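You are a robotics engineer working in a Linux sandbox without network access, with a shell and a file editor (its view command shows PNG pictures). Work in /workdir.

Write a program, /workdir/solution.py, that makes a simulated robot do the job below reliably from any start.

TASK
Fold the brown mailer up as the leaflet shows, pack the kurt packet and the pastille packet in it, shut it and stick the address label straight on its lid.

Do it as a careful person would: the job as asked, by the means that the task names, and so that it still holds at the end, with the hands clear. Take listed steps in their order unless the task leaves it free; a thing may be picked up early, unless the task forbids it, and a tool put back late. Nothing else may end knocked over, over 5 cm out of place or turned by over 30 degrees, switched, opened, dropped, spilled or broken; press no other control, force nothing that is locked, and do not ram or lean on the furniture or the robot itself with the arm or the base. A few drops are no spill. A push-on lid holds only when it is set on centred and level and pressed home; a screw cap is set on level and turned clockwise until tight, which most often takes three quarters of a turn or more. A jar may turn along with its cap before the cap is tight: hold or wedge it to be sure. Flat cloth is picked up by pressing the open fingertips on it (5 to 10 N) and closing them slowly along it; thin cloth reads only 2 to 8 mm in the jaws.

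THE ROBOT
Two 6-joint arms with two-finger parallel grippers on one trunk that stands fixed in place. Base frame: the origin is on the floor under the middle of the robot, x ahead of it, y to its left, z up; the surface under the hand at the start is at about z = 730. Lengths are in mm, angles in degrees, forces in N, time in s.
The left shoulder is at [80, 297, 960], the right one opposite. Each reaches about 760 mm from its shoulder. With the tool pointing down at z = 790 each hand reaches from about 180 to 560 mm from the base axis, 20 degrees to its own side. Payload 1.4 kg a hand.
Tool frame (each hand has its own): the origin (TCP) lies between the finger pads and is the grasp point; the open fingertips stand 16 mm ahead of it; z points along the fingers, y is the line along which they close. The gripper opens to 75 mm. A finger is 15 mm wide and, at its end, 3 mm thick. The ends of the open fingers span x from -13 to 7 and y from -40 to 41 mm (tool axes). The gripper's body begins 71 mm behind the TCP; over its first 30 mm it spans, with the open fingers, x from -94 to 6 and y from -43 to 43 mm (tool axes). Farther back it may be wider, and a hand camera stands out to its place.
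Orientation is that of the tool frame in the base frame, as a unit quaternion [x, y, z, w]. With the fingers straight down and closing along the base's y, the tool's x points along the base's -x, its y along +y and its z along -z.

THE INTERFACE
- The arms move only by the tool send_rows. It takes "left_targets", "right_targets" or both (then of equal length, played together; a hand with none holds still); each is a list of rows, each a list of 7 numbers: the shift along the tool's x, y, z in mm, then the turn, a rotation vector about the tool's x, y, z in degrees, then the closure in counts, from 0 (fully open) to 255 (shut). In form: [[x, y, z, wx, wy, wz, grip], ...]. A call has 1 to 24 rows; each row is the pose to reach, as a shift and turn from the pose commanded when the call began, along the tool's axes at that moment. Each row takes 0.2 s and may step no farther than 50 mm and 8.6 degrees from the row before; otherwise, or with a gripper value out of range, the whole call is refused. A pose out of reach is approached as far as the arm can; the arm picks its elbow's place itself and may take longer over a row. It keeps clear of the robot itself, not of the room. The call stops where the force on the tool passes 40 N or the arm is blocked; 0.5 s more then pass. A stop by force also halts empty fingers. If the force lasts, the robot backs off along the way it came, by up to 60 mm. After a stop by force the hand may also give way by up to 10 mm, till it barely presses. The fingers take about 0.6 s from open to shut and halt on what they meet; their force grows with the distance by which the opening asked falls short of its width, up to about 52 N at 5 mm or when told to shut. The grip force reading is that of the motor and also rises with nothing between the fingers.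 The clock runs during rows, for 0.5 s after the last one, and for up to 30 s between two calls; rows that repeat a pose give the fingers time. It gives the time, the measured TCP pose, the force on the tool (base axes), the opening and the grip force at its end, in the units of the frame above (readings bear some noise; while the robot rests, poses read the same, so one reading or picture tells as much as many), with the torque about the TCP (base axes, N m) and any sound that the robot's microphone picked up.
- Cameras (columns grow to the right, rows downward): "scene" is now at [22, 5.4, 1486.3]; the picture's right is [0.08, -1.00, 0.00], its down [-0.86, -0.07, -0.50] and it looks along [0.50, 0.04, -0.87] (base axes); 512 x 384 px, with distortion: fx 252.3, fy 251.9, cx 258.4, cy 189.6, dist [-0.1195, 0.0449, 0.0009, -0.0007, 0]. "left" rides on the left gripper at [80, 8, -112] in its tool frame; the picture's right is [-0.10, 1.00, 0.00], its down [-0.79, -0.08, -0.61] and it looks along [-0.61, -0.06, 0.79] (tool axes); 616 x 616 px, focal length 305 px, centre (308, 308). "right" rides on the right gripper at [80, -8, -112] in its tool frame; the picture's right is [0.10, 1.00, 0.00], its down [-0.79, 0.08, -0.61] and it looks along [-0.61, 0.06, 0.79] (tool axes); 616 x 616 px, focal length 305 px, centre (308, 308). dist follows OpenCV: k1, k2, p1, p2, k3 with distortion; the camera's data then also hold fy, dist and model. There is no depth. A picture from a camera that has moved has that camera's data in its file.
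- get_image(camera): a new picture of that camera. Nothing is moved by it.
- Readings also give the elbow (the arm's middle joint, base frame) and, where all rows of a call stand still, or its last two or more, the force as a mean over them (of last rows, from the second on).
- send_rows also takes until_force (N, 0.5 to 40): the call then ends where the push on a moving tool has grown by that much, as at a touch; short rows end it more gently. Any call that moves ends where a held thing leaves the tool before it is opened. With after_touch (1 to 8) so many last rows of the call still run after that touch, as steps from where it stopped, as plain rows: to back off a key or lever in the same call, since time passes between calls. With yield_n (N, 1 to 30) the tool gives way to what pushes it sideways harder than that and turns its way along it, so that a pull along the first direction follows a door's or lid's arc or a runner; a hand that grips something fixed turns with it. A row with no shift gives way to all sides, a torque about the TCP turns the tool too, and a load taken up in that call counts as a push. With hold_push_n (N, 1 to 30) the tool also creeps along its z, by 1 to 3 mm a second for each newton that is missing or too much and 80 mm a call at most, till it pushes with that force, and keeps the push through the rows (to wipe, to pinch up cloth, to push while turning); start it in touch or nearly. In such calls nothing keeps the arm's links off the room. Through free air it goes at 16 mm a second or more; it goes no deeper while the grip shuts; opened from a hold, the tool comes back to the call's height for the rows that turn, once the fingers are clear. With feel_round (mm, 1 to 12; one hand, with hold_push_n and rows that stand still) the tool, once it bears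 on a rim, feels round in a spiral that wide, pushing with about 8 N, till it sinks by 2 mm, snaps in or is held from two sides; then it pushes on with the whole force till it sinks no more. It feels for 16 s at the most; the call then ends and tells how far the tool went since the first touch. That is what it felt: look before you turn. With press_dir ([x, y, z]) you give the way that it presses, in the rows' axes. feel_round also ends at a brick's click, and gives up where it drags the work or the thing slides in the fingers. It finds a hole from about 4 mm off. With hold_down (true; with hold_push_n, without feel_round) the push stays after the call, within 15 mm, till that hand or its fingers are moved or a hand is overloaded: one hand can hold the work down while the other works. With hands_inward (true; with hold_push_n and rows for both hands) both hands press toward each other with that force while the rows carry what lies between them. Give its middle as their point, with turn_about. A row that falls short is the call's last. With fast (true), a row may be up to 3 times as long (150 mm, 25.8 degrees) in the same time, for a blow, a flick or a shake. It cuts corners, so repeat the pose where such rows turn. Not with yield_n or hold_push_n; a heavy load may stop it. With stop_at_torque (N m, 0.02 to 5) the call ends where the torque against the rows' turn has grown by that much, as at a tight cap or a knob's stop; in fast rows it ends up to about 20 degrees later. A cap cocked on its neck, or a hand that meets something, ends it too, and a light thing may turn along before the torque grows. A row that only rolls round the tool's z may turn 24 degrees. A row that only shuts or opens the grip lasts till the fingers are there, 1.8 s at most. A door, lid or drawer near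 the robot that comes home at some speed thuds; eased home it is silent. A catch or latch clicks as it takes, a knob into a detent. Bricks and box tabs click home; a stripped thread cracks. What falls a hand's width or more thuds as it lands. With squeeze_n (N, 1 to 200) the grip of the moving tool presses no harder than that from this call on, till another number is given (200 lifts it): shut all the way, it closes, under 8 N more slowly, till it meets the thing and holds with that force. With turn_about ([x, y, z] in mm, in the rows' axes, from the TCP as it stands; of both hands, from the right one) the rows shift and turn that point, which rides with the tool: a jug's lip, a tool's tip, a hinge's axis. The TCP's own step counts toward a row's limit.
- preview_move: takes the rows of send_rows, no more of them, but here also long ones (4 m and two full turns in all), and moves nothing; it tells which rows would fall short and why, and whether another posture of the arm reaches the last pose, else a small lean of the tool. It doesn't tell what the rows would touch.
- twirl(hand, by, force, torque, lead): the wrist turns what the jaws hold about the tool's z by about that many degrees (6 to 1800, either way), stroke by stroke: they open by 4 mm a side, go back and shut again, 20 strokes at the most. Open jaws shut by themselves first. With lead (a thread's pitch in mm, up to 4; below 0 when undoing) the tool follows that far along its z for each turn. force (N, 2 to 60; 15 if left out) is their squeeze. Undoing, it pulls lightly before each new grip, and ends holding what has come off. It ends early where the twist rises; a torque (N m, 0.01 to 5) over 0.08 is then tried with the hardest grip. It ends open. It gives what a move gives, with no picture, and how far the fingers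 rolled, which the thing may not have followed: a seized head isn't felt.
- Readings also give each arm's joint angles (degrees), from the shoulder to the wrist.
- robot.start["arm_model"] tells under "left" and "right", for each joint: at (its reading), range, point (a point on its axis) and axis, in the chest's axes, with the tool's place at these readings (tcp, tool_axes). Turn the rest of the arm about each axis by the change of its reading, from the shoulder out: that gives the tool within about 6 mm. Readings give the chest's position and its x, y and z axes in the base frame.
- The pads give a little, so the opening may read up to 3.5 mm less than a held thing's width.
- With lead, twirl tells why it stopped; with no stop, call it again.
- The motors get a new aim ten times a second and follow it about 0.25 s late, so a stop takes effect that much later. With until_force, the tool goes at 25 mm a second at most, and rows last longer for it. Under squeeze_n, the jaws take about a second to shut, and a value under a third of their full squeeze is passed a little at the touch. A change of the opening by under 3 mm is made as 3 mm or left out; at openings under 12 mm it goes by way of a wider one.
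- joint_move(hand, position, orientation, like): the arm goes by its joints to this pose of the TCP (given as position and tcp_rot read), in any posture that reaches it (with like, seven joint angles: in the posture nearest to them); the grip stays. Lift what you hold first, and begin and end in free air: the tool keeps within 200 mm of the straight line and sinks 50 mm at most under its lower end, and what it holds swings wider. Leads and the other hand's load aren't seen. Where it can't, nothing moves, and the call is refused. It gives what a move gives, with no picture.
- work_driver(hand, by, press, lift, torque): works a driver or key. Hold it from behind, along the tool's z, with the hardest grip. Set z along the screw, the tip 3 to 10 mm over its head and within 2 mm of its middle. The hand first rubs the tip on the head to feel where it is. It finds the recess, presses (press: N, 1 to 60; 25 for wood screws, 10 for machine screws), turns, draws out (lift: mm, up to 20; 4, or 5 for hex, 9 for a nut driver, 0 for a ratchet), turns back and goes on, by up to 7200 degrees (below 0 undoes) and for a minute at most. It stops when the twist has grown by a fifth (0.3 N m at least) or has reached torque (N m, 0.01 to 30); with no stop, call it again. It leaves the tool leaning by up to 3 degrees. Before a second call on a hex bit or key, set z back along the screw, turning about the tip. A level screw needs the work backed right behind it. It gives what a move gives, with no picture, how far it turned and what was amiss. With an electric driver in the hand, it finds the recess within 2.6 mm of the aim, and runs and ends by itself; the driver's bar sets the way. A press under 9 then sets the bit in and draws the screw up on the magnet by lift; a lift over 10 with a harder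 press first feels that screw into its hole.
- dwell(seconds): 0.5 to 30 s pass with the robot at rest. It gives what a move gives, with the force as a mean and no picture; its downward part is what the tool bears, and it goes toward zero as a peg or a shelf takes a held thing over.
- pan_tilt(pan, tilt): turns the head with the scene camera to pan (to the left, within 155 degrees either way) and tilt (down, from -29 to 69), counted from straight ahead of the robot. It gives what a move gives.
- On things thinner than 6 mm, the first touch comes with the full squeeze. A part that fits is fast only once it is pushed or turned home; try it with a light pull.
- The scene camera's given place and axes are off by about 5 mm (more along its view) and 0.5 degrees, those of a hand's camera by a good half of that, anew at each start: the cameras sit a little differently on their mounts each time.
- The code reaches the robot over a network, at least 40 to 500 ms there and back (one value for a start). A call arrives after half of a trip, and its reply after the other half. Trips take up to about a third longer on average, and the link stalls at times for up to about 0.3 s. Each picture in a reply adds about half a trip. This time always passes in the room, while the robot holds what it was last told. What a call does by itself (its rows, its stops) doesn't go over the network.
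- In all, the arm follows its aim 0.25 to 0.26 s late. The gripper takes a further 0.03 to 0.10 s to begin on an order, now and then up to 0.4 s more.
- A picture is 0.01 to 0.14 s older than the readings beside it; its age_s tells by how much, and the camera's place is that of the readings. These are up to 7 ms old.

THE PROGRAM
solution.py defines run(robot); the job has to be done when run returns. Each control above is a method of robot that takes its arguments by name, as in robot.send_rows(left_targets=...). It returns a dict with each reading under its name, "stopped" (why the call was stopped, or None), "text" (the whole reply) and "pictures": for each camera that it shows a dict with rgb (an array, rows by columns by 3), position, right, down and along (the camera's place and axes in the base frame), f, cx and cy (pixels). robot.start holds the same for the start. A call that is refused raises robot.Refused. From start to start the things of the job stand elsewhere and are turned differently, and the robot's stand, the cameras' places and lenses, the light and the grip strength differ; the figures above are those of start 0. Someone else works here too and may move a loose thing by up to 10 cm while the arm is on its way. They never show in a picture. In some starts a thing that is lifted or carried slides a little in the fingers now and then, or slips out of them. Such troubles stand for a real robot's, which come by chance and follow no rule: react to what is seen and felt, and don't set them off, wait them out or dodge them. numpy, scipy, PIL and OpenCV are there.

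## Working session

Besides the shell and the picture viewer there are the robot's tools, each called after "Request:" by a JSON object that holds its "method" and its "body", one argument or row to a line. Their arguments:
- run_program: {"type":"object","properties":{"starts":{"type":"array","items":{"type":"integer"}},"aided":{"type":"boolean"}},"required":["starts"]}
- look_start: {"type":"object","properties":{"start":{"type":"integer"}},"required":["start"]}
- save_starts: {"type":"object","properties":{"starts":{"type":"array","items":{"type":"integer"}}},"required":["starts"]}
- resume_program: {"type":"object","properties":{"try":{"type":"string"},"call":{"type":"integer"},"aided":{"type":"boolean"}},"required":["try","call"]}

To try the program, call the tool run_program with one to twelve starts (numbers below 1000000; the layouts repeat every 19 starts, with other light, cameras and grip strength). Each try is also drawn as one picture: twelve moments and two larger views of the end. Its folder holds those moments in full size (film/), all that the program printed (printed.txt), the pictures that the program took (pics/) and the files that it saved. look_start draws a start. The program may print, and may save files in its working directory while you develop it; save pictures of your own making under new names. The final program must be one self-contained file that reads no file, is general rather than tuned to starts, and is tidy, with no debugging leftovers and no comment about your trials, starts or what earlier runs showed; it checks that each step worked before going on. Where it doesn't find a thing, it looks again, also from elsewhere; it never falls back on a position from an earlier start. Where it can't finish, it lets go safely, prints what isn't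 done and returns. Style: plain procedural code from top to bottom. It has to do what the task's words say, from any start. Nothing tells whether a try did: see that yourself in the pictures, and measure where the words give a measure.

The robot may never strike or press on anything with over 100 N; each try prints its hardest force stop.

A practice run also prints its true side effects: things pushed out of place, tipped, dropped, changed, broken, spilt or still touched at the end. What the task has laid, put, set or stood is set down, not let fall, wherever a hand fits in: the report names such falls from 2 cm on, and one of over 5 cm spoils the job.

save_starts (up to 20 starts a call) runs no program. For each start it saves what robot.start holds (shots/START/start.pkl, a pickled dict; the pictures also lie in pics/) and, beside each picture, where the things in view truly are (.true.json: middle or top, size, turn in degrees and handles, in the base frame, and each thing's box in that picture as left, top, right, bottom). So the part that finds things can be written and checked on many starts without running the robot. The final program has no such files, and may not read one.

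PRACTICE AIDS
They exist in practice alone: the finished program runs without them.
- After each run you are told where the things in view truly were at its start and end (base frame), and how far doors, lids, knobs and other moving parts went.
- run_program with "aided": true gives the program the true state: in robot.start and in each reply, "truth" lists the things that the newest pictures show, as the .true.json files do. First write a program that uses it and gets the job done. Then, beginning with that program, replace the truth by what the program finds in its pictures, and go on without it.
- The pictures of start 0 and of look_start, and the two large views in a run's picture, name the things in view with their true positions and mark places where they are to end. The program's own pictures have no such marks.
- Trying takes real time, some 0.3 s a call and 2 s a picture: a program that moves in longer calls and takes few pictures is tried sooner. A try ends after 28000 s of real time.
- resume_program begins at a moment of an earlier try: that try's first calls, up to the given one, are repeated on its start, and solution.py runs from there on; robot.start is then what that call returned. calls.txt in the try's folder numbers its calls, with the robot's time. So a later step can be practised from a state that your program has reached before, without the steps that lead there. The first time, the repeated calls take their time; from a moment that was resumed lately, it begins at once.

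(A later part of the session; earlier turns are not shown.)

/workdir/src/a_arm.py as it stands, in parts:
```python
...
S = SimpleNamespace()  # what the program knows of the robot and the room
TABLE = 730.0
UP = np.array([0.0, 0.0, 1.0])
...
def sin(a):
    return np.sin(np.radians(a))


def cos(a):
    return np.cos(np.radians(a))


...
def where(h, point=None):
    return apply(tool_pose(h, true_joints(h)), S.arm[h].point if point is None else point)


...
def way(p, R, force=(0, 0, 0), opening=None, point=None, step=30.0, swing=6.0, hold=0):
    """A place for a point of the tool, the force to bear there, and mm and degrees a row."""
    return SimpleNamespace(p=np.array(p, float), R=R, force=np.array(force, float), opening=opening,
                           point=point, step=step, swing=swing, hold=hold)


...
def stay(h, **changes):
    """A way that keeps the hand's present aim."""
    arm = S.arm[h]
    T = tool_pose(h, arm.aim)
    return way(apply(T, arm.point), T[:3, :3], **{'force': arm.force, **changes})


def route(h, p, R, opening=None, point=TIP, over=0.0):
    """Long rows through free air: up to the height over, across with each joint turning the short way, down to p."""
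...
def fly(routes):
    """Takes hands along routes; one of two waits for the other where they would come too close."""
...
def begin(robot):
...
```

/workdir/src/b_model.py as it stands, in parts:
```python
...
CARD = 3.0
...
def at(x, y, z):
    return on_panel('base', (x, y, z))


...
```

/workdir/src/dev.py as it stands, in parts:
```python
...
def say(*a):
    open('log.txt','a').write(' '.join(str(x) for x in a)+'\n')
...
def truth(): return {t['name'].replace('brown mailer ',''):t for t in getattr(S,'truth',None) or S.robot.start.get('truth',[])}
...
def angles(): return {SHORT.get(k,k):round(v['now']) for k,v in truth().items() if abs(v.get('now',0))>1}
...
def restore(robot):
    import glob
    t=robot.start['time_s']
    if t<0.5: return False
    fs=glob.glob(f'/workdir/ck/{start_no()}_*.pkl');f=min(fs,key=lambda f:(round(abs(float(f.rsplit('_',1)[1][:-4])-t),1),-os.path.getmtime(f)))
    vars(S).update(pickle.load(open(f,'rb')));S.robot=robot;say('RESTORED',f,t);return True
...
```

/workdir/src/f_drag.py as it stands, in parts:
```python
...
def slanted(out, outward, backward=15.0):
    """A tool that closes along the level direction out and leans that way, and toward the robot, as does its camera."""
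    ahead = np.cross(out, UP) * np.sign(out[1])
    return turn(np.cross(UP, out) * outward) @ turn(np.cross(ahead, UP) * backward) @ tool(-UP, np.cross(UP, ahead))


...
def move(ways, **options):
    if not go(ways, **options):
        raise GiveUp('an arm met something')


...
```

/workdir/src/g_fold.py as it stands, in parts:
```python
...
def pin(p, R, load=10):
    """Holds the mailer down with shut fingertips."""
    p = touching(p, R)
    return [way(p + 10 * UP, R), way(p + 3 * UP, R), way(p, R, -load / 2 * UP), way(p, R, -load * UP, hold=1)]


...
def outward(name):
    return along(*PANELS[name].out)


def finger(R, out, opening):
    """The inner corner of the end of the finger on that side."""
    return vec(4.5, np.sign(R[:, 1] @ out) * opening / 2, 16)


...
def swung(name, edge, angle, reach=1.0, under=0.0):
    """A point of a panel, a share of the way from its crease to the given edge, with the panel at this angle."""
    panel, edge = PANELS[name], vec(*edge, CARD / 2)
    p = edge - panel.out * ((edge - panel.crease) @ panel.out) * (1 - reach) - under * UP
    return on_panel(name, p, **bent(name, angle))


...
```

```bash
cd /workdir && cat src/f_drag.py src/d_calib.py
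```

```text
# ---------------------------------------------------------------- making room and bringing the blank into place

def look(spread, cameras=('scene', 'left', 'right')):
    """Brings the mailer's state up to date; spread tells what may have changed, and by how much."""
    views = [take_view(name) for name in cameras]
    S.box, doubt, share = fit_mailer(views, S.box, spread)
    seen(views, spread, doubt, share)
    return share


def slanted(out, outward, backward=15.0):
    """A tool that closes along the level direction out and leans that way, and toward the robot, as does its camera."""
    ahead = np.cross(out, UP) * np.sign(out[1])
    return turn(np.cross(UP, out) * outward) @ turn(np.cross(ahead, UP) * backward) @ tool(-UP, np.cross(UP, ahead))


def touching(p, R):
    """Where the middle of the shut fingertips is when their lowest corner rests at the height of p."""
    return p - UP * min(R[2] @ (x, y, 17) for x in (-9, 7) for y in (-3, 3)) + UP * (R[2] @ TIP)


def own_side(h):
    return vec(0, SIDE[h], 0)


def pressing_tool(h, p):
    """A tool for pressing on p that leans to its own side, where it grips best, and as far back as the reach needs."""
    ahead = p[0] - shoulder(h)[0]
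    return slanted(own_side(h), np.interp(SIDE[h] * p[1], (200, 330), (40, 20)), np.interp(ahead, (220, 330, 420, 540), (0, 15, 15, 35)))


def drag(tracks, load, over=TABLE + 110):
    """Presses shut fingertips on the first point of each track and draws what is under them along it."""
    fly({h: route(h, P[0] + 22 * UP, pressing_tool(h, P[0]), opening=0, over=over) for h, P in tracks.items()})
    ways = {}
    for h, P in tracks.items():
        first, last = pressing_tool(h, P[0]), pressing_tool(h, P[-1])
        ways[h] = pin(P[0], first, load)
        P = np.array([touching(p, pressing_tool(h, p)) for p in P])
        ways[h] += [way(p, pressing_tool(h, p), load * (0.4 * (p - before) / max(4, np.linalg.norm(p - before)) - UP), step=50, swing=9)
                    for before, p in zip(P, P[1:])]
        ways[h] += [way(P[-1], last, ways[h][-1].force, hold=1), way(P[-1], last, -load / 3 * UP), way(P[-1], last), way(P[-1] + 15 * UP, last), way(P[-1] + 95 * UP, last, step=45, hold=2)]
    move(ways)


def move(ways, **options):
    if not go(ways, **options):
        raise GiveUp('an arm met something')


def eased(length, step):
    """Shares of a way, row by row, that begin and end gently."""
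    n = max(2, int(np.ceil(length / step)) + 1)
    return np.interp(np.arange(n + 1), [0, 1, n - 1, n], [0, 0.5, n - 1.5, n - 1]) / (n - 1) if n > 2 else vec(0, 0.5, 1)


def outline(box, extra=()):
    """Points round the mailer in its own axes, with extra ones for the hands."""
    P = placed({**box, 'x': 0, 'y': 0, 'yaw': 0}, EDGE_PANEL[::5], EDGE_POINT[::5])[:, :2]
    return np.vstack([P, *extra])


def laid(P, places):
    """These points of the mailer in the room, for each place (x, y, yaw)."""
    x, y, yaw = np.moveaxis(np.asarray(places, float)[..., None], -2, 0)
    return np.stack([x + P[:, 0] * cos(yaw) - P[:, 1] * sin(yaw), y + P[:, 0] * sin(yaw) + P[:, 1] * cos(yaw)], -1)


def crowding(P, places):
    return (np.maximum(0, 25 - on_map(S.clear, laid(P, places)).min(-1)) / 5) ** 2


def best_place(P, wish, slack):
    """The place nearest to the wish at which these points of the mailer are clear of the feeder and the leaflet."""
    places = np.array(np.meshgrid(*[np.linspace(-2.5, 2.5, n) * s + w for n, s, w in zip((11, 21, 5), slack, wish)])).reshape(3, -1).T
    places = places[places[:, 0] > S.front + 105]
    return places[(crowding(P, places) + (((places - wish) / (np.array(slack) + 1e-6)) ** 2).sum(1)).argmin()]


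def best_path(P, start, goal, share=1.0):
    """Places from start to goal, turning either way and bowed out so that the mailer touches nothing."""
    t, middle, paths, costs = np.linspace(0, share, 25)[:, None], P.mean(0)[None], [], []
    a, b = laid(middle, start), laid(middle, goal)
    short = wrap(goal[2] - start[2])
    for swing in (short, short - 360 * np.sign(short)):
        yaw = start[2] + swing * t
        for bow in np.mgrid[-100:101:20, -100:101:20].reshape(2, -1).T:
            line = a + (b - a) * t + bow * np.sin(np.pi * t)
            path = np.hstack([line - laid(middle, np.hstack([0 * line, yaw]))[:, 0], yaw])
            paths.append(path)
            costs.append(crowding(P, path).max() + crowding(P, path).mean() + (bow ** 2).sum() / 3000 + abs(swing) / 15
                         + (max(0, S.front + 80 - line[:, 0].min()) / 10) ** 2)
    return paths[np.argmin(costs)]


def best_stroke(path):
    """Tracks for two fingertips on the blank that take it as far along the path as the arms allow."""
    spots = np.array([(x, y) for x in range(-200, 201, 20) for y in range(-110, 291, 20)
                      if abs(x) < 70 or (abs(y) < 45) or (abs(x) < 85 and y < 115)], float)
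    for n in range(len(path), 2, -1):
        P = laid(spots, path[:n])
        spare = {h: np.minimum(np.minimum(590 - r, r - 260), 2 * (P[..., 0] - max(S.front + 20, 250))).min(0)
                 for h in SIDE for r in [np.linalg.norm(P - shoulder(h)[:2], axis=2)]}
        apart = P[::3, :, None] - P[::3, None]
        span = np.linalg.norm(apart[0], axis=2)
        score = np.minimum.reduce([np.minimum(spare['left'][:, None], spare['right']) / 2, span - 200,
                                   np.minimum(apart[..., 1].min(0), P[-1, :, None, 1] - P[-1, :, 1]) - 130])
        for k in np.argsort(-score, axis=None)[:12]:
            if score.flat[k] < 0:
                break
            tracks = {h: np.insert(P[:, i], 2, TABLE + CARD, axis=1) for h, i in zip(SIDE, np.unravel_index(k, score.shape))}
            if all(room_for_both({h: (T[i], pressing_tool(h, T[i])) for h, T in tracks.items()}) > 0 for i in (0, n // 2, n - 1)):
                t = eased(max(np.linalg.norm(np.diff(T, axis=0), axis=1).sum() for T in tracks.values()), 22) * (n - 1)
                return {h: np.column_stack([np.interp(t, np.arange(n), c) for c in T.T]) for h, T in tracks.items()}, path[round(0.87 * (n - 1))]
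    raise GiveUp('the mailer lies out of reach')


def room_for_both(poses):
    bodies = {h: balls(h, joints_for(h, p, R), 0) for h, (p, R) in poses.items()}
    return min(room(h, p, R, others=bodies[OTHER[h]]) for h, (p, R) in poses.items())


def place_of(box):
    return vec(*(box[n] for n in PLACE))


def is_at(goal):
    miss = place_of(S.box) - goal
    return np.hypot(*miss[:2]) < 20 and abs(wrap(miss[2])) < 7


def drag_blank(goal):
    for _ in range(9):
        if is_at(goal):
            return
        tracks, reached = best_stroke(best_path(outline(S.box), place_of(S.box), goal, 1.12))
        drag(tracks, 6)
        S.box.update(zip(PLACE, reached));say('stroke to', reached)
        if look({'x': 20, 'y': 20, 'yaw': 10}) < 0.6:
            fly({h: rest(h) for h in SIDE})
            S.box = find_blank(take_view('scene')) or S.box;say('found anew',place_of(S.box))
    raise GiveUp('the blank would not slide into place')


def plan_places():
    """Where the mailer is to lie for its front and back, and for the rest; and the points that it sweeps on its way."""
    flat = outline(S.box)
    walled = outline({**S.box, 'front': 75, 'back': 75})
    S.first_place = best_place(outline(S.box, [(x, -205) for x in (-60, 0, 60)]), (410, -15, -4), (20, 50, 6))
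    S.second_place = best_place(np.vstack([walled, [(x, y) for x in (-310, 310) for y in (-90, -20, 30)]]), (430, 0, -90), (12, 70, 0))
    paths = [(flat, best_path(flat, place_of(S.box), S.first_place)), (walled, best_path(walled, S.first_place, S.second_place))]
    hands = [laid(np.array([(-30, 350), (30, 350)]), S.first_place), laid(np.array([(-275, -30), (-275, 30)]), S.second_place)]
    return np.vstack([laid(P, path).reshape(-1, 2) for P, path in paths] + hands)


def parking_spot(name, swept):
    """The nearest free spot to the left to which the packet can be slid in a straight line."""
    start, other = S.things[name].top[:2], S.things[PACKETS[1 - PACKETS.index(name)]].top[:2]
    spots = np.vstack([start, np.mgrid[220:560:10, 200:560:10].reshape(2, -1).T])
    lines = start + np.linspace(0.15, 1, 12)[:, None, None] * (spots - start)
    blank = laid(outline(S.box), place_of(S.box))
    reach = np.linalg.norm(spots - shoulder('left')[:2], axis=1)
    lacks = [80 - cKDTree(swept).query(spots)[0], 65 - on_map(S.bare, spots), 125 - np.linalg.norm(spots - other, axis=1),
             reach - 490, 230 - reach, (95 - np.linalg.norm(lines - other, axis=2).min(0)) / 2,
             (55 - cKDTree(blank).query(lines)[0].min(0)) / 2, 50 - on_map(S.clear, lines).min(0)]
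    cost = np.sum(np.maximum(0, lacks) ** 2, 0) / 10 + np.linalg.norm(spots - start, axis=1) / 10
    cost[0] -= 10
    return spots[cost.argmin()], cost.min()


def seek(name, h, floor=TABLE):
    """Looks for a thing with a hand's camera where it was last seen, then with the head, then from elsewhere."""
    for attempt in range(4):
        last = S.things.get(name)
        if attempt % 2 and floor == TABLE:
            fly({h: rest(h)})
            S.things[name] = find_thing(take_view('scene'), name) or last
            continue
        aim = vec(430, 330 * SIDE[h], TABLE) if last is None else last.top
        hover(h, aim + (attempt * 20, -attempt * 15 * SIDE[h], 0), 130 + 40 * attempt)
        found = find_thing(take_view(h), name, floor, near=None if last is None else last.top)
        if found:
            S.things[name] = found
            return found
    raise GiveUp('the %s was not found' % name)


def hover(h, p, height):
    """Brings a hand's camera to look down on p."""
    away = (p - shoulder(h))[:2]
    heading, reach = np.degrees(np.arctan2(away[1], away[0])), np.linalg.norm(away)
    tip = shoulder(h) + np.clip(reach + 35, 290, 480) * vec(cos(heading), sin(heading), 0)
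    R = lean(heading + 180, np.interp(reach, (300, 500, 650), (-5, 0, 12)))
    tip[2] = p[2] + height - 40
    fly({h: route(h, tip, R, opening=75, over=TABLE + 110) + [way(tip, R, hold=1)]})


def park_packets(swept):
    """Slides the packets out of the mailer's way and into good reach."""
    for _ in range(6):
        spots = {name: parking_spot(name, swept) for name in PACKETS}
        moves = [name for name in PACKETS if np.linalg.norm(spots[name][0] - S.things[name].top[:2]) > 12]
        if not moves:
            return
        name = min(moves, key=lambda name: spots[name][1])
        start = seek(name, 'left').top
        goal = np.r_[parking_spot(name, swept)[0], start[2]];say('park', name, start, goal)
        drag({'left': start + eased(np.linalg.norm(goal - start), 25)[:, None] * (goal - start)}, 5)
        S.things[name].top = goal
        seek(name, 'left')


def get_ready():
    view = find_and_calibrate()
    S.things = {name: find_thing(view, name) for name in LOOKS}
    for name in LOOKS:
        if S.things[name] is None:
            seek(name, 'left' if name in PACKETS else 'right')
    survey(view)
    swept = plan_places();say('places', S.first_place, S.second_place)
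    fly({'right': route('right', (330, -260, 930), DOWN)})
    park_packets(swept)
    drag_blank(S.first_place)

# ---------------------------------------------------------------- finding the blank, calibrating on it

ARM_SPREAD = np.repeat([3.0, 3.0, 2.0, 10.0, 0.3, 2.7], 3)
SCENE_SPREAD = np.repeat([0.5, 5.0], 3)
FINGER_ENDS = np.array([(5.8, 39.4, 16), (5.8, -39.4, 16)])


def flat_blank(x, y, yaw):
    return {**{name: 0.0 for name in PANELS}, 'x': x, 'y': y, 'yaw': yaw}


def from_above(view, image, z, xs, ys):
    """The image as a map of the level z, rows along x and columns along y; NaN where it can't be seen."""
    X, Y = np.meshgrid(xs, ys, indexing='ij')
    uv = pixels(view, camera_pose(view), np.stack([X, Y, 0 * X + z], -1))
    return sample(np.where(view.hidden, np.nan, image), uv)


def find_blank(view):
    """Slides and turns the blank's shape over the brown parts of the table; None if it fits nowhere."""
    cell, half = 5.0, 70
    xs, ys = np.arange(-100, 1050, cell), np.arange(-800, 800, cell)
    red = from_above(view, view.red, TABLE + CARD, xs, ys)
    bare = np.nanpercentile(red[(xs > 270) & (xs < 680)][:, abs(ys) < 450], 30)
    brown = np.nan_to_num(np.where(np.isnan(red), np.nan, np.where(red > bare + 0.28, 1, -1))).astype(np.float32)
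    best = (0.55, None)
    for yaw in np.arange(-180, 180, 4.0):
        shape = np.zeros((2 * half + 1,) * 2, np.uint8)
        for slab in SLABS:
            cv2.fillPoly(shape, [np.rint((slab[0] @ rz(yaw).T)[:, 1::-1] / cell + half).astype(np.int32)], 1)
        rim = cv2.dilate(shape, np.ones((9, 9), np.uint8)) - shape
        score = cv2.matchTemplate(brown, (shape / shape.sum() - rim / rim.sum()).astype(np.float32) / 2, cv2.TM_CCORR)
        i, j = np.unravel_index(score.argmax(), score.shape)
        if score[i, j] > best[0]:
            best = (score[i, j], flat_blank(xs[i + half], ys[j + half], yaw))
    return best[1] and fit_mailer([view], best[1], {'x': 6, 'y': 6, 'yaw': 3})[0]


def align_camera(view, box):
    """The edges of the flat blank in a picture whose camera may be several degrees off."""
    camera, pivot = camera_pose(view), tool_pose(view.name, view.q[view.name])[:3, 3]
    sort_pixels(view, camera, box)
    kind = np.pad(cv2.GaussianBlur(view.kind, (0, 0), 3), 1)
    panel, P, out = EDGE_PANEL[::3], EDGE_POINT[::3], np.cross(EDGE_WAY[::3], UP) * 5
    turns = np.array(np.meshgrid(*[np.arange(-7.5, 8, 1.25)] * 3)).reshape(3, -1).T
    Rs = Rot.from_rotvec(turns, degrees=True).as_matrix()
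    sides = []
    for s in (1, -1):
        uv = pixels(view, camera, (placed(box, panel, P + s * out) - pivot) @ Rs + pivot)
        u, v = np.moveaxis(np.rint(uv).clip(-1, len(view.kind)).astype(int) + 1, -1, 0)
        sides.append(kind[v, u])
    score = np.minimum(np.maximum(*sides), -np.minimum(*sides)).clip(0).sum(1)
    camera = nudge(np.r_[turns[score.argmax()], 0, 0, 0], pivot) @ camera
    for reach in (14, 8, 4):
        edges = find_edges(view, camera, box, reach)
        fit = least_squares(lambda x: np.r_[misses(edges, nudge(x, pivot) @ camera, box), x * 0.08], np.zeros(6),
                            loss='cauchy', f_scale=reach / 6, max_nfev=12)
        camera = nudge(fit.x, pivot) @ camera
    return edges


def finger_ends(views):
    """Where the ends of the open fingers show in a hand's pictures: the tops of two dark wedges."""
    found = []
    for u, v in np.rint(pixels(views[0], S.mount[views[0].name], FINGER_ENDS)).astype(int):
        patch = np.exp(np.max([view.light[v - 24:v + 24, u - 24:u + 24] for view in views], 0))
        patch = cv2.resize(patch, None, fx=4, fy=4, interpolation=cv2.INTER_CUBIC)
        dark = patch < (np.percentile(patch[-40:], 10) + np.percentile(patch[:60], 30)) / 2
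        _, labels, stats, _ = cv2.connectedComponentsWithStats(dark.astype(np.uint8))
        rows, columns = np.nonzero(labels == 1 + stats[1:, 4].argmax())
        found.append((u - 24.5 + (columns[rows <= rows.min() + 4].mean() + 0.5) / 4, v - 24.5 + rows.min() / 4))
    return np.array(found)


def calibrate(views, box):
    """Finds the errors of both arms and of the three cameras from pictures of the flat blank."""
    ends = {h: finger_ends([v for v in views if v.name == h]) for h in SIDE}
    lenses = {v.name: v for v in views}
    spread = np.r_[ARM_SPREAD, ARM_SPREAD, SCENE_SPREAD]
    x = np.r_[S.err['left'], S.err['right'], S.err['scene'], [box[n] for n in PLACE]]

    def errors(x):
        return {'left': x[:18], 'right': x[18:36], 'scene': x[36:42]}

    def residuals(x):
        err, base = errors(x), pose([x[42], x[43], TABLE], rz(x[44]))
        parts = [((pixels(e.view, camera_pose(e.view, err[e.view.name]), apply(base, e.P[::4])) - e.uv[::4]) * e.normal[::4]).sum(1)
                 for e in found]
        for h in SIDE:
            miss = (pixels(lenses[h], S.mount[h] @ nudge(err[h][12:]), FINGER_ENDS) - ends[h]).ravel()
            parts.append(2 * miss)
        return np.concatenate(parts + [1.5 * x[:42] / spread])

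    found = [find_edges(v, camera_pose(v), box, 3) if v.name == 'scene' else align_camera(v, box) for v in views]
    for reach in (6, 4):
        x = robust_fit(residuals, x, (50, 10, 3, 1.5, 1) if reach == 6 else (1.5, 1, 1), plain=46 + 4)
        S.err, box = errors(x), flat_blank(*x[42:])
        found = [find_edges(v, camera_pose(v), box, reach) for v in views]
    shares = [(abs(misses(e, camera_pose(e.view), box)) < 2.5).sum() / max(40, len(e.expected)) for e in found]
    return box, shares



def rest(h):
    """The route to a place at the side from which the arm hides nothing of the table."""
    return route(h, (170, 510 * SIDE[h], 985), rz(25 * SIDE[h]) @ DOWN, over=TABLE + 190)


def calibration_poses(h):
    s = SIDE[h]
    x, y = np.clip(at(0, 40, 0)[:2], (380, -110), (450, 110))
    return [(vec(x + dx, y + s * dy, z), lean(s * heading, angle, s * roll)) for dx, dy, z, heading, angle, roll in (
        (-30, 180, 900, 170, 5, 0), (-50, 140, 850, 140, 30, 0), (10, 150, 860, 120, 40, 55), (20, 130, 850, 90, 12, 0),
        (50, 190, 860, 90, 30, -5), (-40, 170, 850, 70, 8, 0), (0, 150, 880, 110, 25, -10))]


def find_and_calibrate():
    fly({h: rest(h) for h in SIDE})
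    for pan in (None, 0, 25, -25):
        if pan is not None:
            heard(S.robot.pan_tilt(pan=pan, tilt=58))
        views = [take_view('scene')]
        S.box = find_blank(views[0])
        if S.box:
            break
    else:
        raise GiveUp('the flat mailer was not found')
    for poses in zip(*map(calibration_poses, SIDE)):
        fly({h: route(h, p, R) + [way(p, R, hold=1)] for h, (p, R) in zip(SIDE, poses)})
        views += [take_view(h) for h in SIDE]
    S.box, shares = calibrate(views, S.box);S.views=views
    say('shares', np.round(shares, 2).tolist())
    if np.median(shares) < 0.5:
        raise GiveUp('the pictures of the mailer do not agree')
    return views[0]
```

```bash
cd /workdir && cat src/c_see.py src/e_things.py; ls runs/029_start41 runs/029_start56; cut -c1-260 runs/029_start41/log.txt | tail -30
```

```text
# ---------------------------------------------------------------- pictures

def given_pose(picture):
    U, _, V = np.linalg.svd(np.column_stack([picture[k] for k in ('right', 'down', 'along')]))
    return pose(picture['position'], U @ V)


def camera_pose(view, err=None):
    err = S.err[view.name] if err is None else err
    if view.name == 'scene':
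        return view.given @ nudge(err)
    return tool_pose(view.name, view.q[view.name], err) @ S.mount[view.name] @ nudge(err[12:])


def pixels(view, camera, P):
    """Where points of the room show in the picture."""
    D = (P - camera[:3, 3]) @ camera[:3, :3]
    depth = np.maximum(D[..., 2], 5)
    x, y = D[..., 0] / depth, D[..., 1] / depth
    if view.dist is not None:
        k1, k2, p1, p2, _ = view.dist
        r2 = np.minimum(x * x + y * y, 2)
        grow = 1 + k1 * r2 + k2 * r2 * r2
        x, y = x * grow + 2 * p1 * x * y + p2 * (r2 + 2 * x * x), y * grow + p1 * (r2 + 2 * y * y) + 2 * p2 * x * y
    return np.stack([x, y], -1) * view.focal + view.centre


def sample(image, uv):
    return map_coordinates(image, [uv[..., 1], uv[..., 0]], order=1, mode='constant', cval=np.nan)


def make_view(name, picture, q, openings):
    rgb = picture['rgb']
    soft = cv2.GaussianBlur(rgb.astype(np.float32), (0, 0), 0.5 if name == 'scene' else 0.8) + 4
    view = SimpleNamespace(name=name, rgb=rgb, q=q, given=given_pose(picture), dist=picture.get('dist'),
                           focal=vec(picture['f'], picture.get('fy', picture['f'])),
                           centre=vec(picture['cx'], picture['cy']) - 0.5,
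                           red=np.log(soft[..., 0] / soft[..., 2]), light=np.log(soft.mean(2)))
    hidden, camera = np.zeros(rgb.shape[:2], np.uint8), camera_pose(view)
    for h in SIDE:
        B = balls(h, q[h], openings[h])[:10 if h == name else None]
        if name == 'scene':
            B = np.vstack([B, np.linspace(B[-4], B[-5], 9), np.linspace(B[-4], np.r_[shoulder(h), 50], 9)])
        depth = (B[:, :3] - camera[:3, 3]) @ camera[:3, 2]
        for uv, r, d in zip(pixels(view, camera, B[:, :3]), B[:, 3], depth):
            if d > r:
                cv2.circle(hidden, tuple(np.rint(uv).astype(int).tolist()), int(view.focal[0] * r / d) + 1, 1, -1)
    view.hidden = hidden > 0
    return view


def take_view(name):
    picture, q = get_picture(name), {h: true_joints(h) for h in SIDE}
    if name in SIDE:
        q[name] += plain_joints(name, given_pose(picture) @ inverse(S.mount[name])) - joints(name)
    return make_view(name, picture, q, {h: width(h) for h in SIDE})


def silhouette(view, camera, box, shrink=1):
    mask = np.zeros([n // shrink for n in view.red.shape], np.uint8)
    for T, slab in zip(frames(box).values(), SLABS):
        uv = (pixels(view, camera, apply(T, slab)) + 0.5) / shrink - 0.5
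        for face in np.rint(uv.clip(-4000, 4000) * 16).astype(np.int32):
            cv2.fillPoly(mask, [face], 1, shift=4)
    return mask


def sort_pixels(view, camera, box):
    """Marks each pixel as card (1), not card (-1) or unknown (0), by the colours round the mailer's likely place."""
    grow = 25 if view.name == 'scene' else 91
    inside = silhouette(view, camera, box)
    near = cv2.dilate(inside, np.ones((grow, grow), np.uint8)).astype(bool) & ~view.hidden
    view.kind = np.zeros(view.red.shape, np.float32)
    if near.any():
        near &= view.light > np.percentile(view.light[near], 90) - 1.8
    if min((near & (inside == k)).sum() for k in (0, 1)) < 200:
        return
    low, high = np.percentile(view.red[near & (inside == 0)], 20), np.percentile(view.red[near & (inside == 1)], 65)
    for _ in range(4):
        card = view.red > (low + high) / 2
        low, high = (np.median(np.r_[view.red[near & part], low]) for part in (~card, card))
    if high - low > 0.2:
        dark = view.light < np.median(view.light[near & card]) - np.where(card, 1.6, 0.4)
        view.kind[:] = np.where(card, 1, -1) * ~(view.hidden | dark | (view.red > high + 0.55))


def find_edges(view, camera, box, reach):
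    """Pairs points of the mailer's outline with edges between card and not card, within reach pixels."""
    panel, P = np.tile(EDGE_PANEL, 2), np.vstack([EDGE_POINT, EDGE_POINT + CARD * UP])
    world = placed(box, panel, P)
    uv = pixels(view, camera, world)
    tangent = pixels(view, camera, placed(box, panel, P + np.tile(EDGE_WAY, (2, 1)))) - uv
    normal = tangent[:, ::-1] * [1, -1] / (np.linalg.norm(tangent, axis=1)[:, None] + 1e-9)
    mask = silhouette(view, camera, box).astype(np.float32)
    inside = np.nan_to_num(sample(mask, uv - 2.5 * normal) - sample(mask, uv + 2.5 * normal))
    normal *= np.sign(inside)[:, None]
    outermost = ((uv - np.roll(uv, len(EDGE_PANEL), 0)) * normal).sum(1) >= 0
    keep = (abs(inside) > 0.9) & outermost & (sample(mask, uv + 5 * normal) < 0.1) & ((world - camera[:3, 3]) @ camera[:3, 2] > 30)
    panel, P, uv, normal = panel[keep], P[keep], uv[keep], normal[keep]
    steps = np.arange(-reach - 3, reach + 3.1, 0.5)
    line = uv[:, None] + steps[None, :, None] * normal[:, None]
    red, kind = sample(view.red, line), np.nan_to_num(sample(view.kind, line))
    fall = np.nan_to_num(red[:, 4:-8] - red[:, 8:-4])
    usable = (kind[:, :-12] > 0.5) & (kind[:, 12:] < -0.5)
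    best, i = (fall * usable * (1 - 0.3 * abs(steps[6:-6]) / reach)).argmax(1), np.arange(len(uv))
    found = usable[i, best] & (fall[i, best] > 0.1) & (best > 0) & (best < fall.shape[1] - 1)
    best = best.clip(1, fall.shape[1] - 2)
    a, b, c = (fall[i, best + k] for k in (-1, 0, 1))
    offset = steps[best + 6] + (0.25 * (a - c) / np.minimum(a - 2 * b + c, -1e-6)).clip(-0.5, 0.5)
    return SimpleNamespace(view=view, panel=panel[found], P=P[found], normal=normal[found],
                           uv=(uv + normal * offset[:, None])[found], expected=panel[(kind != 0).all(1) | found])


def misses(edges, camera, box):
    return ((pixels(edges.view, camera, placed(box, edges.panel, edges.P)) - edges.uv) * edges.normal).sum(1)


def fit_mailer(views, box, spread):
    """The mailer's state that suits the pictures best; spread tells how far each free value may be off."""
    cameras, names, start = [camera_pose(v) for v in views], list(spread), dict(box)
    for view, camera in zip(views, cameras):
        sort_pixels(view, camera, box)
    shrinks = [1 if v.name == 'scene' else 3 for v in views]
    kinds = [cv2.resize(v.kind[:v.kind.shape[0] // k * k, :v.kind.shape[1] // k * k], None, fx=1 / k, fy=1 / k,
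                        interpolation=cv2.INTER_AREA) for v, k in zip(views, shrinks)]

    def overlap(trial):
        cover = sum(kind[silhouette(v, c, trial, k) > 0].sum() for v, c, k, kind in zip(views, cameras, shrinks, kinds))
        return cover - 6 * sum(((trial[n] - start[n]) / spread[n]) ** 2 for n in names)

    for scale in (2.0, 1.0, 0.4):
        for n in names:
            if spread[n] * scale > 1.5:
                box = max(({**box, n: box[n] + d} for d in np.linspace(-1, 1, 9) * spread[n] * scale), key=overlap)
    for reach in (7, 4, 3):
        found = [find_edges(v, c, box, reach) for v, c in zip(views, cameras)]

        def residuals(x):
            trial = {**box, **dict(zip(names, x))}
            return np.concatenate([misses(e, c, trial) for e, c in zip(found, cameras)]
                                  + [[0.5 * (trial[n] - start[n]) / spread[n] for n in names]])

        fit = least_squares(residuals, [box[n] for n in names], loss='cauchy', f_scale=reach / 3, max_nfev=15)
        box = {**box, **dict(zip(names, fit.x))}
    doubt = np.sqrt(np.diag(np.linalg.inv(fit.jac.T @ fit.jac + 1e-9 * np.eye(len(names)))))
    share = sum(len(e.panel) for e in found) / max(30, sum(len(e.expected) for e in found))
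    return box, dict(zip(names, doubt)), share



# ---------------------------------------------------------------- the other things on the table

# Seen from above, each is made of bands (from y, to y, half the width); those of its print add up to its darkness.
LOOKS = {
    'kurt packet': SimpleNamespace(height=21, width=55, reach=60, tint=(-9, -0.1), top=[(-48, 48, 25.5)], print=(
        (33, 41, 26, 0.25), (2, 23, 22, 0.8), (-12, -5, 20, 0.4), (-25, -18, 8.5, 0.4), (-41, -33, 26, 0.25))),
    'pastille packet': SimpleNamespace(height=18, width=48, reach=60, tint=(0.7, 9), top=[(-50, 50, 22)], print=(
        (39.5, 46, 23, 0.3), (13, 23.5, 18, 0.7), (-3, 8, 19, 0.7), (-16, -9.5, 17, 0.45), (-28, -21, 8.5, 0.45),
        (-46, -39.5, 23, 0.3))),
    'label': SimpleNamespace(height=75, reach=102, tint=(-9, 0.3), top=[(-14, 83, 55), (-47, 0, 35)], print=(
        (-18, 95, 65, 1.6), (-18, 50, 38, -1.6), (-40, -20, 26, 0.6), (33, 43, 28, 0.3)))}
PACKETS = ('kurt packet', 'pastille packet')
CELL = 4.0
MAP_X, MAP_Y = np.arange(100, 950, CELL), np.arange(-720, 720, CELL)


def table_colour(view):
    """The bare table's redness and brightness in this picture."""
    xs, ys = np.arange(300, 620, 10.0), np.arange(-480, 540, 10.0)
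    red, light = (from_above(view, image, TABLE, xs, ys) for image in (view.red, view.light))
    if np.isfinite(red).sum() < 50:
        red, light = view.red, view.light
    bare = np.nanpercentile(red, 25, method='nearest')
    return bare, np.median(light[abs(red - bare) < 0.15])


def match_print(view, name, z, xs, ys, yaws):
    """How well the thing's print fits a map of the level z at best, and where."""
    looks, cell = LOOKS[name], xs[1] - xs[0]
    light, red = (from_above(view, image, z, xs, ys).astype(np.float32) for image in (view.light, view.red))
    if np.isfinite(light).sum() < 100:
        return 0.0, None
    light = cv2.GaussianBlur(np.nan_to_num(light - np.nanmedian(light)), (0, 0), 2 / cell)
    red = np.nan_to_num(red - table_colour(view)[0]).astype(np.float32)
    half, best = int(looks.reach / cell), (0.0, None)
    for yaw in yaws:
        x, y = np.tensordot(rz(-yaw)[:2, :2], np.mgrid[-half:half + 1, -half:half + 1] * cell, 1)

        def band(y0, y1, x1):
            return np.prod(np.clip(np.array([x1 - abs(x), y - y0, y1 - y]) / cell + 0.5, 0, 1), 0).astype(np.float32)

        ink = cv2.GaussianBlur(sum(dark * band(*edges) for *edges, dark in looks.print), (0, 0), 2.5 / cell)
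        top = (sum(band(*edges) for edges in looks.top) > 0.5).astype(np.float32)
        tint = cv2.matchTemplate(red, ink ** 3 / (ink ** 3).sum(), cv2.TM_CCORR)
        score = np.nan_to_num(cv2.matchTemplate(light, -ink, cv2.TM_CCOEFF_NORMED, mask=top))
        score[(score > 1) | (tint < looks.tint[0]) | (tint > looks.tint[1])] = 0
        i, j = np.unravel_index(score.argmax(), score.shape)
        if score[i, j] > best[0]:
            best = (score[i, j], SimpleNamespace(top=vec(xs[i + half], ys[j + half], z), yaw=yaw))
    return best


def find_thing(view, name, floor=TABLE, near=None):
    """The middle of the thing's top and its turn; None if it isn't seen."""
    z, reach = floor + LOOKS[name].height, LOOKS[name].reach
    if near is not None:
        xs, ys = (np.arange(-reach - 130, reach + 130, 3.0) + v for v in near[:2])
    else:
        xs, ys = np.arange(180 - reach, 770 + reach, 3.0), np.arange(-680 - reach, 680 + reach, 3.0)
    score, rough = match_print(view, name, z, xs, ys, np.arange(-180, 180, 9.0))
    if score < 0.5:
        return None
    xs, ys = (np.arange(-reach - 8, reach + 8, 1.0) + v for v in rough.top[:2])
    score, exact = match_print(view, name, z, xs, ys, rough.yaw + np.arange(-7, 7.1))
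    if exact: exact.score = score
    return exact if score > 0.78 else None


def survey(view):
    """Maps how far each spot is from the feeder and the leaflet, and from anything that isn't bare table."""
    bare_red, bare_light = table_colour(view)
    red, light = (from_above(view, image, TABLE, MAP_X, MAP_Y) for image in (view.red - bare_red, view.light - bare_light))
    X, Y = np.meshgrid(MAP_X, MAP_Y, indexing='ij')
    loose = from_above(view, silhouette(view, camera_pose(view), S.box).astype(float), TABLE, MAP_X, MAP_Y) > 0
    loose = cv2.dilate(loose.astype(np.uint8), np.ones((7, 7), np.uint8)) > 0
    for name in PACKETS:
        loose |= np.hypot(X - S.things[name].top[0] - 5, Y - S.things[name].top[1] - 3) < 85

    def solid(mask, cells):
        return cv2.morphologyEx((mask & ~loose).astype(np.uint8), cv2.MORPH_OPEN, np.ones((cells, cells), np.uint8))

    not_table = solid(~((abs(red) < 0.25) & (light > -1.4)), 4)
    S.front = np.percentile([MAP_X[np.flatnonzero(column[MAP_X < 330]).max(initial=0)]
                             for column in not_table.T[abs(MAP_Y - 130) < 330]], 70)
    drawings = solid((red > 0.2) & (X > 570) & (Y > -150) & (Y < 520), 3)
    blocked = cv2.dilate(drawings, np.ones((45, 36), np.uint8), anchor=(26, 29))  # the leaflet round its drawings
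    label = S.things['label']
    x, y = np.tensordot(rz(-label.yaw)[:2, :2], [X - label.top[0], Y - label.top[1]], 1)
    blocked |= (abs(x) < 61) & (abs(y - 30) < 61)
    S.clear, S.bare = (cv2.distanceTransform(1 - mask, cv2.DIST_L2, 5) * CELL for mask in (blocked, blocked | not_table))


def on_map(distances, P):
    return map_coordinates(distances, [(P[..., 0] - MAP_X[0]) / CELL, (P[..., 1] - MAP_Y[0]) / CELL], order=1, mode='nearest')
runs/029_start41:
calls.txt
film
film.png
log.txt
look01.jpg
look01.pkl
look02.jpg
look02.pkl
look03.jpg
look03.pkl
look04.jpg
look04.pkl
pics
printed.txt
solution.py

runs/029_start56:
calls.txt
film
film.png
log.txt
pics
printed.txt
solution.py
shares [0.81, 0.96, 0.96, 0.95, 0.78, 0.94, 0.99, 0.81, 0.93, 0.86, 0.82, 0.62, 0.64, 0.69, 0.73]
places [410. -15.  -4.] [430.   52.5 -90. ]
park kurt packet [381. 368. 751.] [360. 400. 751.]
stroke to [411.9 -16.6  -3. ]
  LOOK 1 t50 share 0.30 x 400±1.0(439) y -21±0.4(-30) yaw 2±0.2(11)
found anew [436.6 -27.   11.3]
stroke to [410.5 -15.3  -3.7]
  LOOK 2 t62 share 0.74 x 428±0.3(431) y -19±0.1(-22) yaw 4±0.1(3)
stroke to [410.4 -15.1  -3.8]
  LOOK 3 t70 share 0.70 x 422±0.3(426) y -17±0.1(-20) yaw 1±0.1(0)
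CHECKPOINT ready 69.5
    row4 t74.5 l aim[  0 317   0] off[-3  0  1] w44 r aim[  0 216   6] off[-3  2  6] w0 box [426, -20, 732] 0.0 {}
    row8 t76.1 l aim[  0 308   0] off[-2 -4  1] w45 r aim[  0 216   6] off[-4  9  6] w0 box [427, -19, 732] 0.0 {}
    row12 t77.6 l aim[  0 305  20] off[  0 -19   0] w45 r aim[  0 216   6] off[-3 10  7] w0 box [427, -19, 732] 0.0 {}
    row16 t79.0 l aim[  0 280  50] off[-10 -20  -7] w45 r aim[  0 216   6] off[-3 10  7] w0 box [427, -19, 732] 0.0 {}
    row20 t80.4 l aim[  0 320  41] off[ 1 -5 -1] w45 r aim[  0 216   6] off[-1  8  6] w0 box [427, -19, 732] 0.0 {}
    row4 t82.3 r aim[  0 216  21] off[-4  1 -7] w0 box [427, -19, 732] 0.0 {}
    row4 t85.3 l aim[  0 295   7] off[-3 -1  0] w0 r aim[ 0 20  6] off[-2 -2  3] w0 box [426, -23, 731] 0.0 {}
    row8 t86.8 l aim[  0 238 116] off[ 4 -2  6] w0 r aim[ 0 20  6] off[-2 -2  3] w0 box [426, -23, 731] 0.0 {}
    row12 t88.3 l aim[  0 143 116] off[-5 -3 -3] w0 r aim[ 0 20  6] off[-2 -2  3] w0 box [426, -23, 731] 0.0 {}
    row16 t89.9 l aim[ 0 84 47] off[ 4 -9 12] w0 r aim[ 0 20  6] off[-2 -2  3] w0 box [426, -23, 731] 0.0 {}
    row20 t91.4 l aim[ 0 53 50] off[-3 -8  4] w0 r aim[ 0 20  6] off[-2 -2  3] w0 box [426, -23, 731] 0.0 {}
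    row24 t92.9 l aim[ 0 32 39] off[-9 -4 -8] w0 r aim[ 0 20  6] off[-2 -2  3] w0 box [426, -23, 731] 0.0 {}
    row28 t94.3 l aim[ 0 77 49] off[ 1  1 -1] w0 r aim[ 0 20  6] off[-2 -2  3] w0 box [426, -23, 731] 0.0 {}
    row32 t96.3 l aim[  0 230 130] off[10  3  2] w0 r aim[ 0 20  6] off[-2 -2  3] w0 box [426, -23, 731] 0.0 {}
    row4 t97.8 r aim[ 0 20 21] off[ 0 -1  1] w0 box [426, -22, 732] 0.0 {}
    row4 t98.8 l aim[  0 230 130] off[2 2 3] w0 r aim[ 0 20 21] off[-1 -2  1] w0 box [426, -22, 732] 0.0 {}
  LOOK 4 t99 share 0.67 x 422±0.5(426) y -19±0.4(-22) yaw 1±0.2(0) back 1±1.7(-0) lid 9±2.5(0) tuck -24±0.9(0)
GAVE UP truth says back
```

```bash
cd /workdir && grep -n "" runs/029_start41/calls.txt | sed -n '55,75p' | cut -c1-150; cat mk.sh; grep -n "def lift_edge" -A22 runs/022_start22/solution.py | cut -c1-200; tail -12 runs/029_start56/log.txt | cut -c1-300
```

```text
55:55 83.9 s send_rows
56:56 85.3 s send_rows
57:57 86.8 s send_rows
58:58 88.3 s send_rows
59:59 89.9 s send_rows
60:60 91.4 s send_rows
61:61 92.9 s send_rows
62:62 94.3 s send_rows
63:63 96.3 s send_rows
64:64 97.8 s send_rows
65:65 98.8 s send_rows
66:66 98.9 s get_image
67:67 99.1 s get_image
68:68 99.3 s get_image
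cd /workdir; cat src/[a-y]_*.py src/dev.py ${1:-exp.py} > solution.py; python3 -m py_compile solution.py
1079:def lift_edge(h, name, edge):
1080-    """Presses a finger against a flat panel's edge and raises it by friction, while the other hand holds against it."""
1081-    out, other = outward(name), OTHER[h]
1082-    R, start = slanted(out, 12), swung(name, edge, 0, under=1)
1083-    holding = stay(other)
1084-    fly({h: route(h, start + 9 * out + 22 * UP, R, opening=75, point=finger(R, out), over=TABLE + 110)})
1085-    acting = [way(start + 9 * out + z * UP, R) for z in (10, 4)] + [way(start + 9 * out, R, -2.5 * UP, hold=1)]
1086-    acting += [way(start + gap * out, R, -2.5 * UP - push * out) for gap, push in ((5, 2.5), (1, 4.5), (0, 7), (0, 7))]
1087-    for a in (0, 5, 12, 20, 30, 40, 50, 60):
1088-        radial, square = cos(a) * out + sin(a) * UP, cos(a) * UP - sin(a) * out
1089-        acting.append(way(swung(name, edge, a, under=0.5), R, -5.5 * radial + min(1.5, a / 15) * square))
1090-    acting += [way(swung(name, edge, 45), R, -2 * (out + UP)), way(swung(name, edge, 32), R), way(swung(name, edge, 28, 1.35), R)]
1091-    against = [way(holding.p, holding.R, holding.force + max(0, -w.force @ out - 1.5) * out) for w in acting for _ in range(w.hold + 1)]
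1092-    move({h: acting, other: against})
1093-
1094-
1095-def sweep(h, name, edge, start, end):
1096-    """Folds a raised panel over with the inner face of an open finger."""
1097-    out = outward(name)
1098-    R = slanted(out, 22)
1099-    ways = [way(swung(name, edge, start, 1.3, 6), R, point=finger(R, out)), way(swung(name, edge, 0, 1.1) + 6 * UP, R, hold=1)]
1100-    for a in np.linspace(start, end, 12):
1101-        square = cos(a) * UP - sin(a) * out
shares [1.0, 1.0, 0.98, 0.92, 0.66, 0.95, 0.99, 0.95, 0.99, 0.97, 0.91, 0.85, 0.87, 0.88, 0.9]
places [410. -15.  -4.] [430.  35. -90.]
park pastille packet [339. 257. 748.] [430. 410. 748.]
  TEXT 50.0 ['stopped in row 19 (right hand): the force on the tool passed its limit at 40 N (the readings are from after the stop); the commanded pose is now the measured one']
GAVE UP an arm met something
```

```bash
cd /workdir && grep -n "69.5\|69\.[0-9] s" runs/029_start41/calls.txt | head; cat > exp.py <<'EOF'
def trial(h,name,edge,opening,lean_,back_,press,push,lift,z0=0.5):
    out=outward(name);R=slanted(out,lean_,back_);start=swung(name,edge,0,under=1.5-z0)
    fly({h: route(h, start + 12 * out + 18 * UP, R, opening=opening, point=finger(R, out, opening))})
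    a=[way(start + 12 * out + z * UP, R) for z in (10, 4)] + [way(start + 12 * out, R, -press/2 * UP), way(start + 12 * out, R, -press * UP, hold=1)]
    move({h:a});z1=(where(h)-start)
    move({h:[way(start + gap * out, R, -press * UP - p * out) for gap, p in ((7, push*.35), (2, push*.65), (0, push), (0, push))]});z2=(where(h)-start)
    b=[]
    for ang,f in ((0,-press/2),(0,0),(3,lift/2),(7,lift),(12,lift),(12,lift)):
        radial, square = cos(ang) * out + sin(ang) * UP, cos(ang) * UP - sin(ang) * out
        b.append(way(swung(name, edge, ang, under=1.5-z0), R, -push * radial + f * square))
    move({h:b});z3=(where(h)-start)
    say('open',opening,'lean',lean_,back_,'press',press,'push',push,'lift',lift,'| down',z1[1:],'edge',z2[1:],'up',z3[1:],angles(),truth()['brown mailer']['centre'])
    move({h:[way(start+6*UP,R,-2*out),way(start+8*UP,R),way(start+12*out+18*UP,R)]})
def work():
    front=outward('front');held,holding=at(0, 216, CARD), slanted(front, 45, 12)
    R=slanted(-front,12)
    fly({'left':route('left',at(0,330,40),R,over=TABLE+100),'right':route('right', held + 24 * UP, holding, opening=0, over=TABLE + 100)})
    move({'right':pin(held,holding)});say('pin',where('right')-stay('right').p)
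    move({'right':stay('right',force=S.arm['right'].force-3*front,hold=1)});say('pin',where('right')-stay('right').p)
    for v in ((45,12,15,2.5,5.5,.8),(75,12,15,2.5,5.5,.8),(45,12,15,6,5.5,.8),(45,12,3,6,5.5,.8),(45,5,3,6,5.5,.8),(45,25,3,6,5.5,.8),(45,12,15,6,8,.8),(45,12,3,6,3.5,.8),(45,25,15,6,5.5,.8)):
        trial('left','tuck',(0,308),*v)
def run(robot):
    begin(robot);restore(robot)
    try: work()
    except GiveUp as e: say('GAVE UP',e)
EOF
sh mk.sh && python3 v/mock.py 41 69.5 2>&1 | tail -5; cut -c1-200 /tmp/mock_start41/log.txt | tail -4
```

```text
44:44 69.5 s send_rows
45:45 69.6 s get_image
46:46 69.8 s get_image
    ~~~~~^^^^^^^^^^^^^^^^^^^^^^^^^^
  File "solution.py", line 1315, in trial
    say('open',opening,'lean',lean_,back_,'press',press,'push',push,'lift',lift,'| down',z1[1:],'edge',z2[1:],'up',z3[1:],angles(),truth()['brown mailer']['centre'])
                                                                                                                                   ~~~~~~~^^^^^^^^^^^^^^^^
KeyError: 'brown mailer'
RESTORED /workdir/ck/41_69.5.pkl 69.5
pin [-29.1 -48.3 -79.8]
pin [-28.8 -32.4 -69. ]
```

```bash
cd /workdir && sed -i "s/truth()\['brown mailer'\]\['centre'\]/truth().get('brown mailer',{}).get('centre')/" exp.py && sh mk.sh && python3 v/mock.py 41 69.5 2>&1 | tail -3; sed -n '44,49p' runs/029_start41/calls.txt
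```

```text
mock ok: 76 s, 48 calls, 0 pictures
44 69.5 s send_rows
45 69.6 s get_image
46 69.8 s get_image
47 70.0 s get_image
48 72.7 s send_rows
49 74.5 s send_rows
```

Request:
{"method": "resume_program", "body": {
  "try": "runs/029_start41",
  "call": 44,
  "aided": true
}}

```text
start 41: the program ran to its end; ended at 139 s after 46 calls; force stops 1, the hardest at 40 N; side effects: kp box lid is still touched; kp box flap is still touched; picture: runs/030_start41/film.png
truly, at the start (base frame, mm): brown mailer middle [503.0, -78.0, 731.0], turned 48.0 degrees; kurt packet middle [394.0, 370.0, 740.0], turned 1.0 degrees; brown mailer inside top [500.0, -76.0, 733.0], turned 48.0 degrees; pastille packet middle [515.0, 479.0, 739.0], turned -69.0 degrees; address label middle [405.0, -359.0, 805.0], turned -104.0 degrees; brown mailer tuck flap middle [297.0, 110.0, 731.0], turned to -0.0 degrees (shut 90.0, open 0.0); label feeder middle [437.0, -367.0, 767.0], turned -104.0 degrees; brown mailer lid middle [364.0, 50.0, 731.0], turned to -0.0 degrees (shut 90.0, open 0.0); brown mailer right lid wing middle [437.0, 132.0, 731.0], turned to 0.0 degrees (shut 90.0, open 0.0); brown mailer left lid wing middle [288.0, -31.0, 731.0], turned to 0.0 degrees (shut 90.0, open 0.0); brown mailer back wall middle [433.0, -14.0, 731.0], turned to -0.0 degrees (shut 90.0, open 0.0); brown mailer left inner wall middle [369.0, -225.0, 731.0], turned to 0.0 degrees (shut 90.0, open 0.0); brown mailer right back ear middle [517.0, 76.0, 731.0], turned to 0.0 degrees (shut 90.0, open 0.0); brown mailer left wall top middle [392.0, -200.0, 731.0], turned to 0.0 degrees (shut 90.0, open 0.0); brown mailer left back ear middle [350.0, -106.0, 731.0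], turned to 0.0 degrees (shut 90.0, open 0.0); brown mailer left front ear middle [489.0, -233.0, 731.0], turned to -0.0 degrees (shut 90.0, open 0.0)
truly, at the end (base frame, mm): brown mailer middle [426.0, -21.0, 732.0], turned 0.0 degrees; kurt packet middle [379.0, 408.0, 740.0], turned 1.0 degrees; brown mailer inside top [426.0, -17.0, 733.0], turned 0.0 degrees; pastille packet middle [515.0, 479.0, 739.0], turned -69.0 degrees; address label middle [405.0, -359.0, 805.0], turned -104.0 degrees; brown mailer tuck flap middle [427.0, 259.0, 732.0], turned to 0.6 degrees (shut 90.0, open 0.0); brown mailer lid middle [426.0, 169.0, 731.0], turned to 0.0 degrees (shut 90.0, open 0.0); brown mailer left lid wing middle [316.0, 170.0, 732.0], turned to 0.2 degrees (shut 90.0, open 0.0); brown mailer right lid wing middle [537.0, 170.0, 732.0], turned to 0.2 degrees (shut 90.0, open 0.0); brown mailer back wall middle [426.0, 75.0, 732.0], turned to -0.0 degrees (shut 90.0, open 0.0); brown mailer left back ear middle [302.0, 74.0, 732.0], turned to 0.3 degrees (shut 90.0, open 0.0); brown mailer right back ear middle [550.0, 73.0, 732.0], turned to 0.3 degrees (shut 90.0, open 0.0); brown mailer left outer wall middle [296.0, -20.0, 731.0], turned to -0.0 degrees (shut 90.0, open 0.0); brown mailer right outer wall middle [556.0, -21.0, 732.0], turned to 0.0 degrees (shut 90.0, open 0.0); brown mailer left wall top middle [261.0, -20.0, 731.0], turned to -0.0 degrees (shut 90.0, open 0.0); brown mailer right wall top middle [591.0, -21.0, 732.0], turned to -0.0 degrees (shut 90.0, open 0.0)
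truly, parts that move: brown mailer tuck flap turns from 90 (shut) to 0 (open) degrees: -0 at the start, -0 to 6.5 on the way, 0.6 at the end; brown mailer lid turns from 90 (shut) to 0 (open) degrees: -0 at the start, -0 to 0.1 on the way, 0 at the end; brown mailer right lid wing turns from 90 (shut) to 0 (open) degrees: 0 at the start, 0 to 0.2 on the way, 0.2 at the end; brown mailer left lid wing turns from 90 (shut) to 0 (open) degrees: 0 at the start, 0 to 0.2 on the way, 0.2 at the end; brown mailer back wall turns from 90 (shut) to 0 (open) degrees: -0 at the start, -0.1 to -0 on the way, -0 at the end; brown mailer left inner wall turns from 90 (shut) to 0 (open) degrees: 0 at the start, 0 to 0 on the way, 0 at the end; brown mailer right back ear turns from 90 (shut) to 0 (open) degrees: 0 at the start, 0 to 0.3 on the way, 0.3 at the end; brown mailer left wall top turns from 90 (shut) to 0 (open) degrees: 0 at the start, 0 to 0 on the way, -0 at the end
```

```bash
cd /workdir && cut -c1-220 runs/030_start41/log.txt
```

```text
RESTORED /workdir/ck/41_69.5.pkl 69.5
pin [-2.3  2.5  6.4]
pin [-4.8  4.   5.6]
open 45 lean 12 15 press 2.5 push 5.5 lift 0.8 | down [10.6  0.9] edge [-3.9  1. ] up [-4.   8.5] {'tuck': 6} [426.0, -20.0, 732.0]
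open 75 lean 12 15 press 2.5 push 5.5 lift 0.8 | down [11.2  0.6] edge [9.3 1.5] up [-4.6  8.2] {'tuck': 6} [426.0, -20.0, 732.0]
open 45 lean 12 15 press 6 push 5.5 lift 0.8 | down [10.   0.7] edge [6.7 1.4] up [-5.3  7.8] {'tuck': 6} [426.0, -20.0, 732.0]
open 45 lean 12 3 press 6 push 5.5 lift 0.8 | down [12.8 -0.1] edge [10.1  0.6] up [-4.6  6.3] {'tuck': 4} [426.0, -21.0, 732.0]
open 45 lean 5 3 press 6 push 5.5 lift 0.8 | down [11.3  0.3] edge [8.  0.4] up [-4.8  6.8] {'tuck': 5} [426.0, -21.0, 732.0]
open 45 lean 25 3 press 6 push 5.5 lift 0.8 | down [12.8  0.3] edge [-5.4  1.7] up [-6.3  6.4] {'tuck': 4} [426.0, -21.0, 732.0]
open 45 lean 12 15 press 6 push 8 lift 0.8 | down [11.8  0.3] edge [-5.5  1.5] up [-5.8  7.5] {'tuck': 6} [426.0, -21.0, 732.0]
open 45 lean 12 3 press 6 push 3.5 lift 0.8 | down [13.1  0.2] edge [10.7  0.7] up [-13.1  10.5] {} [426.0, -21.0, 732.0]
  TEXT 139.2 ['stopped in row 4 (left hand): the force on the tool passed its limit at 40 N (the readings are from after the stop); the commanded pose is now the measured one']
GAVE UP an arm met something
```

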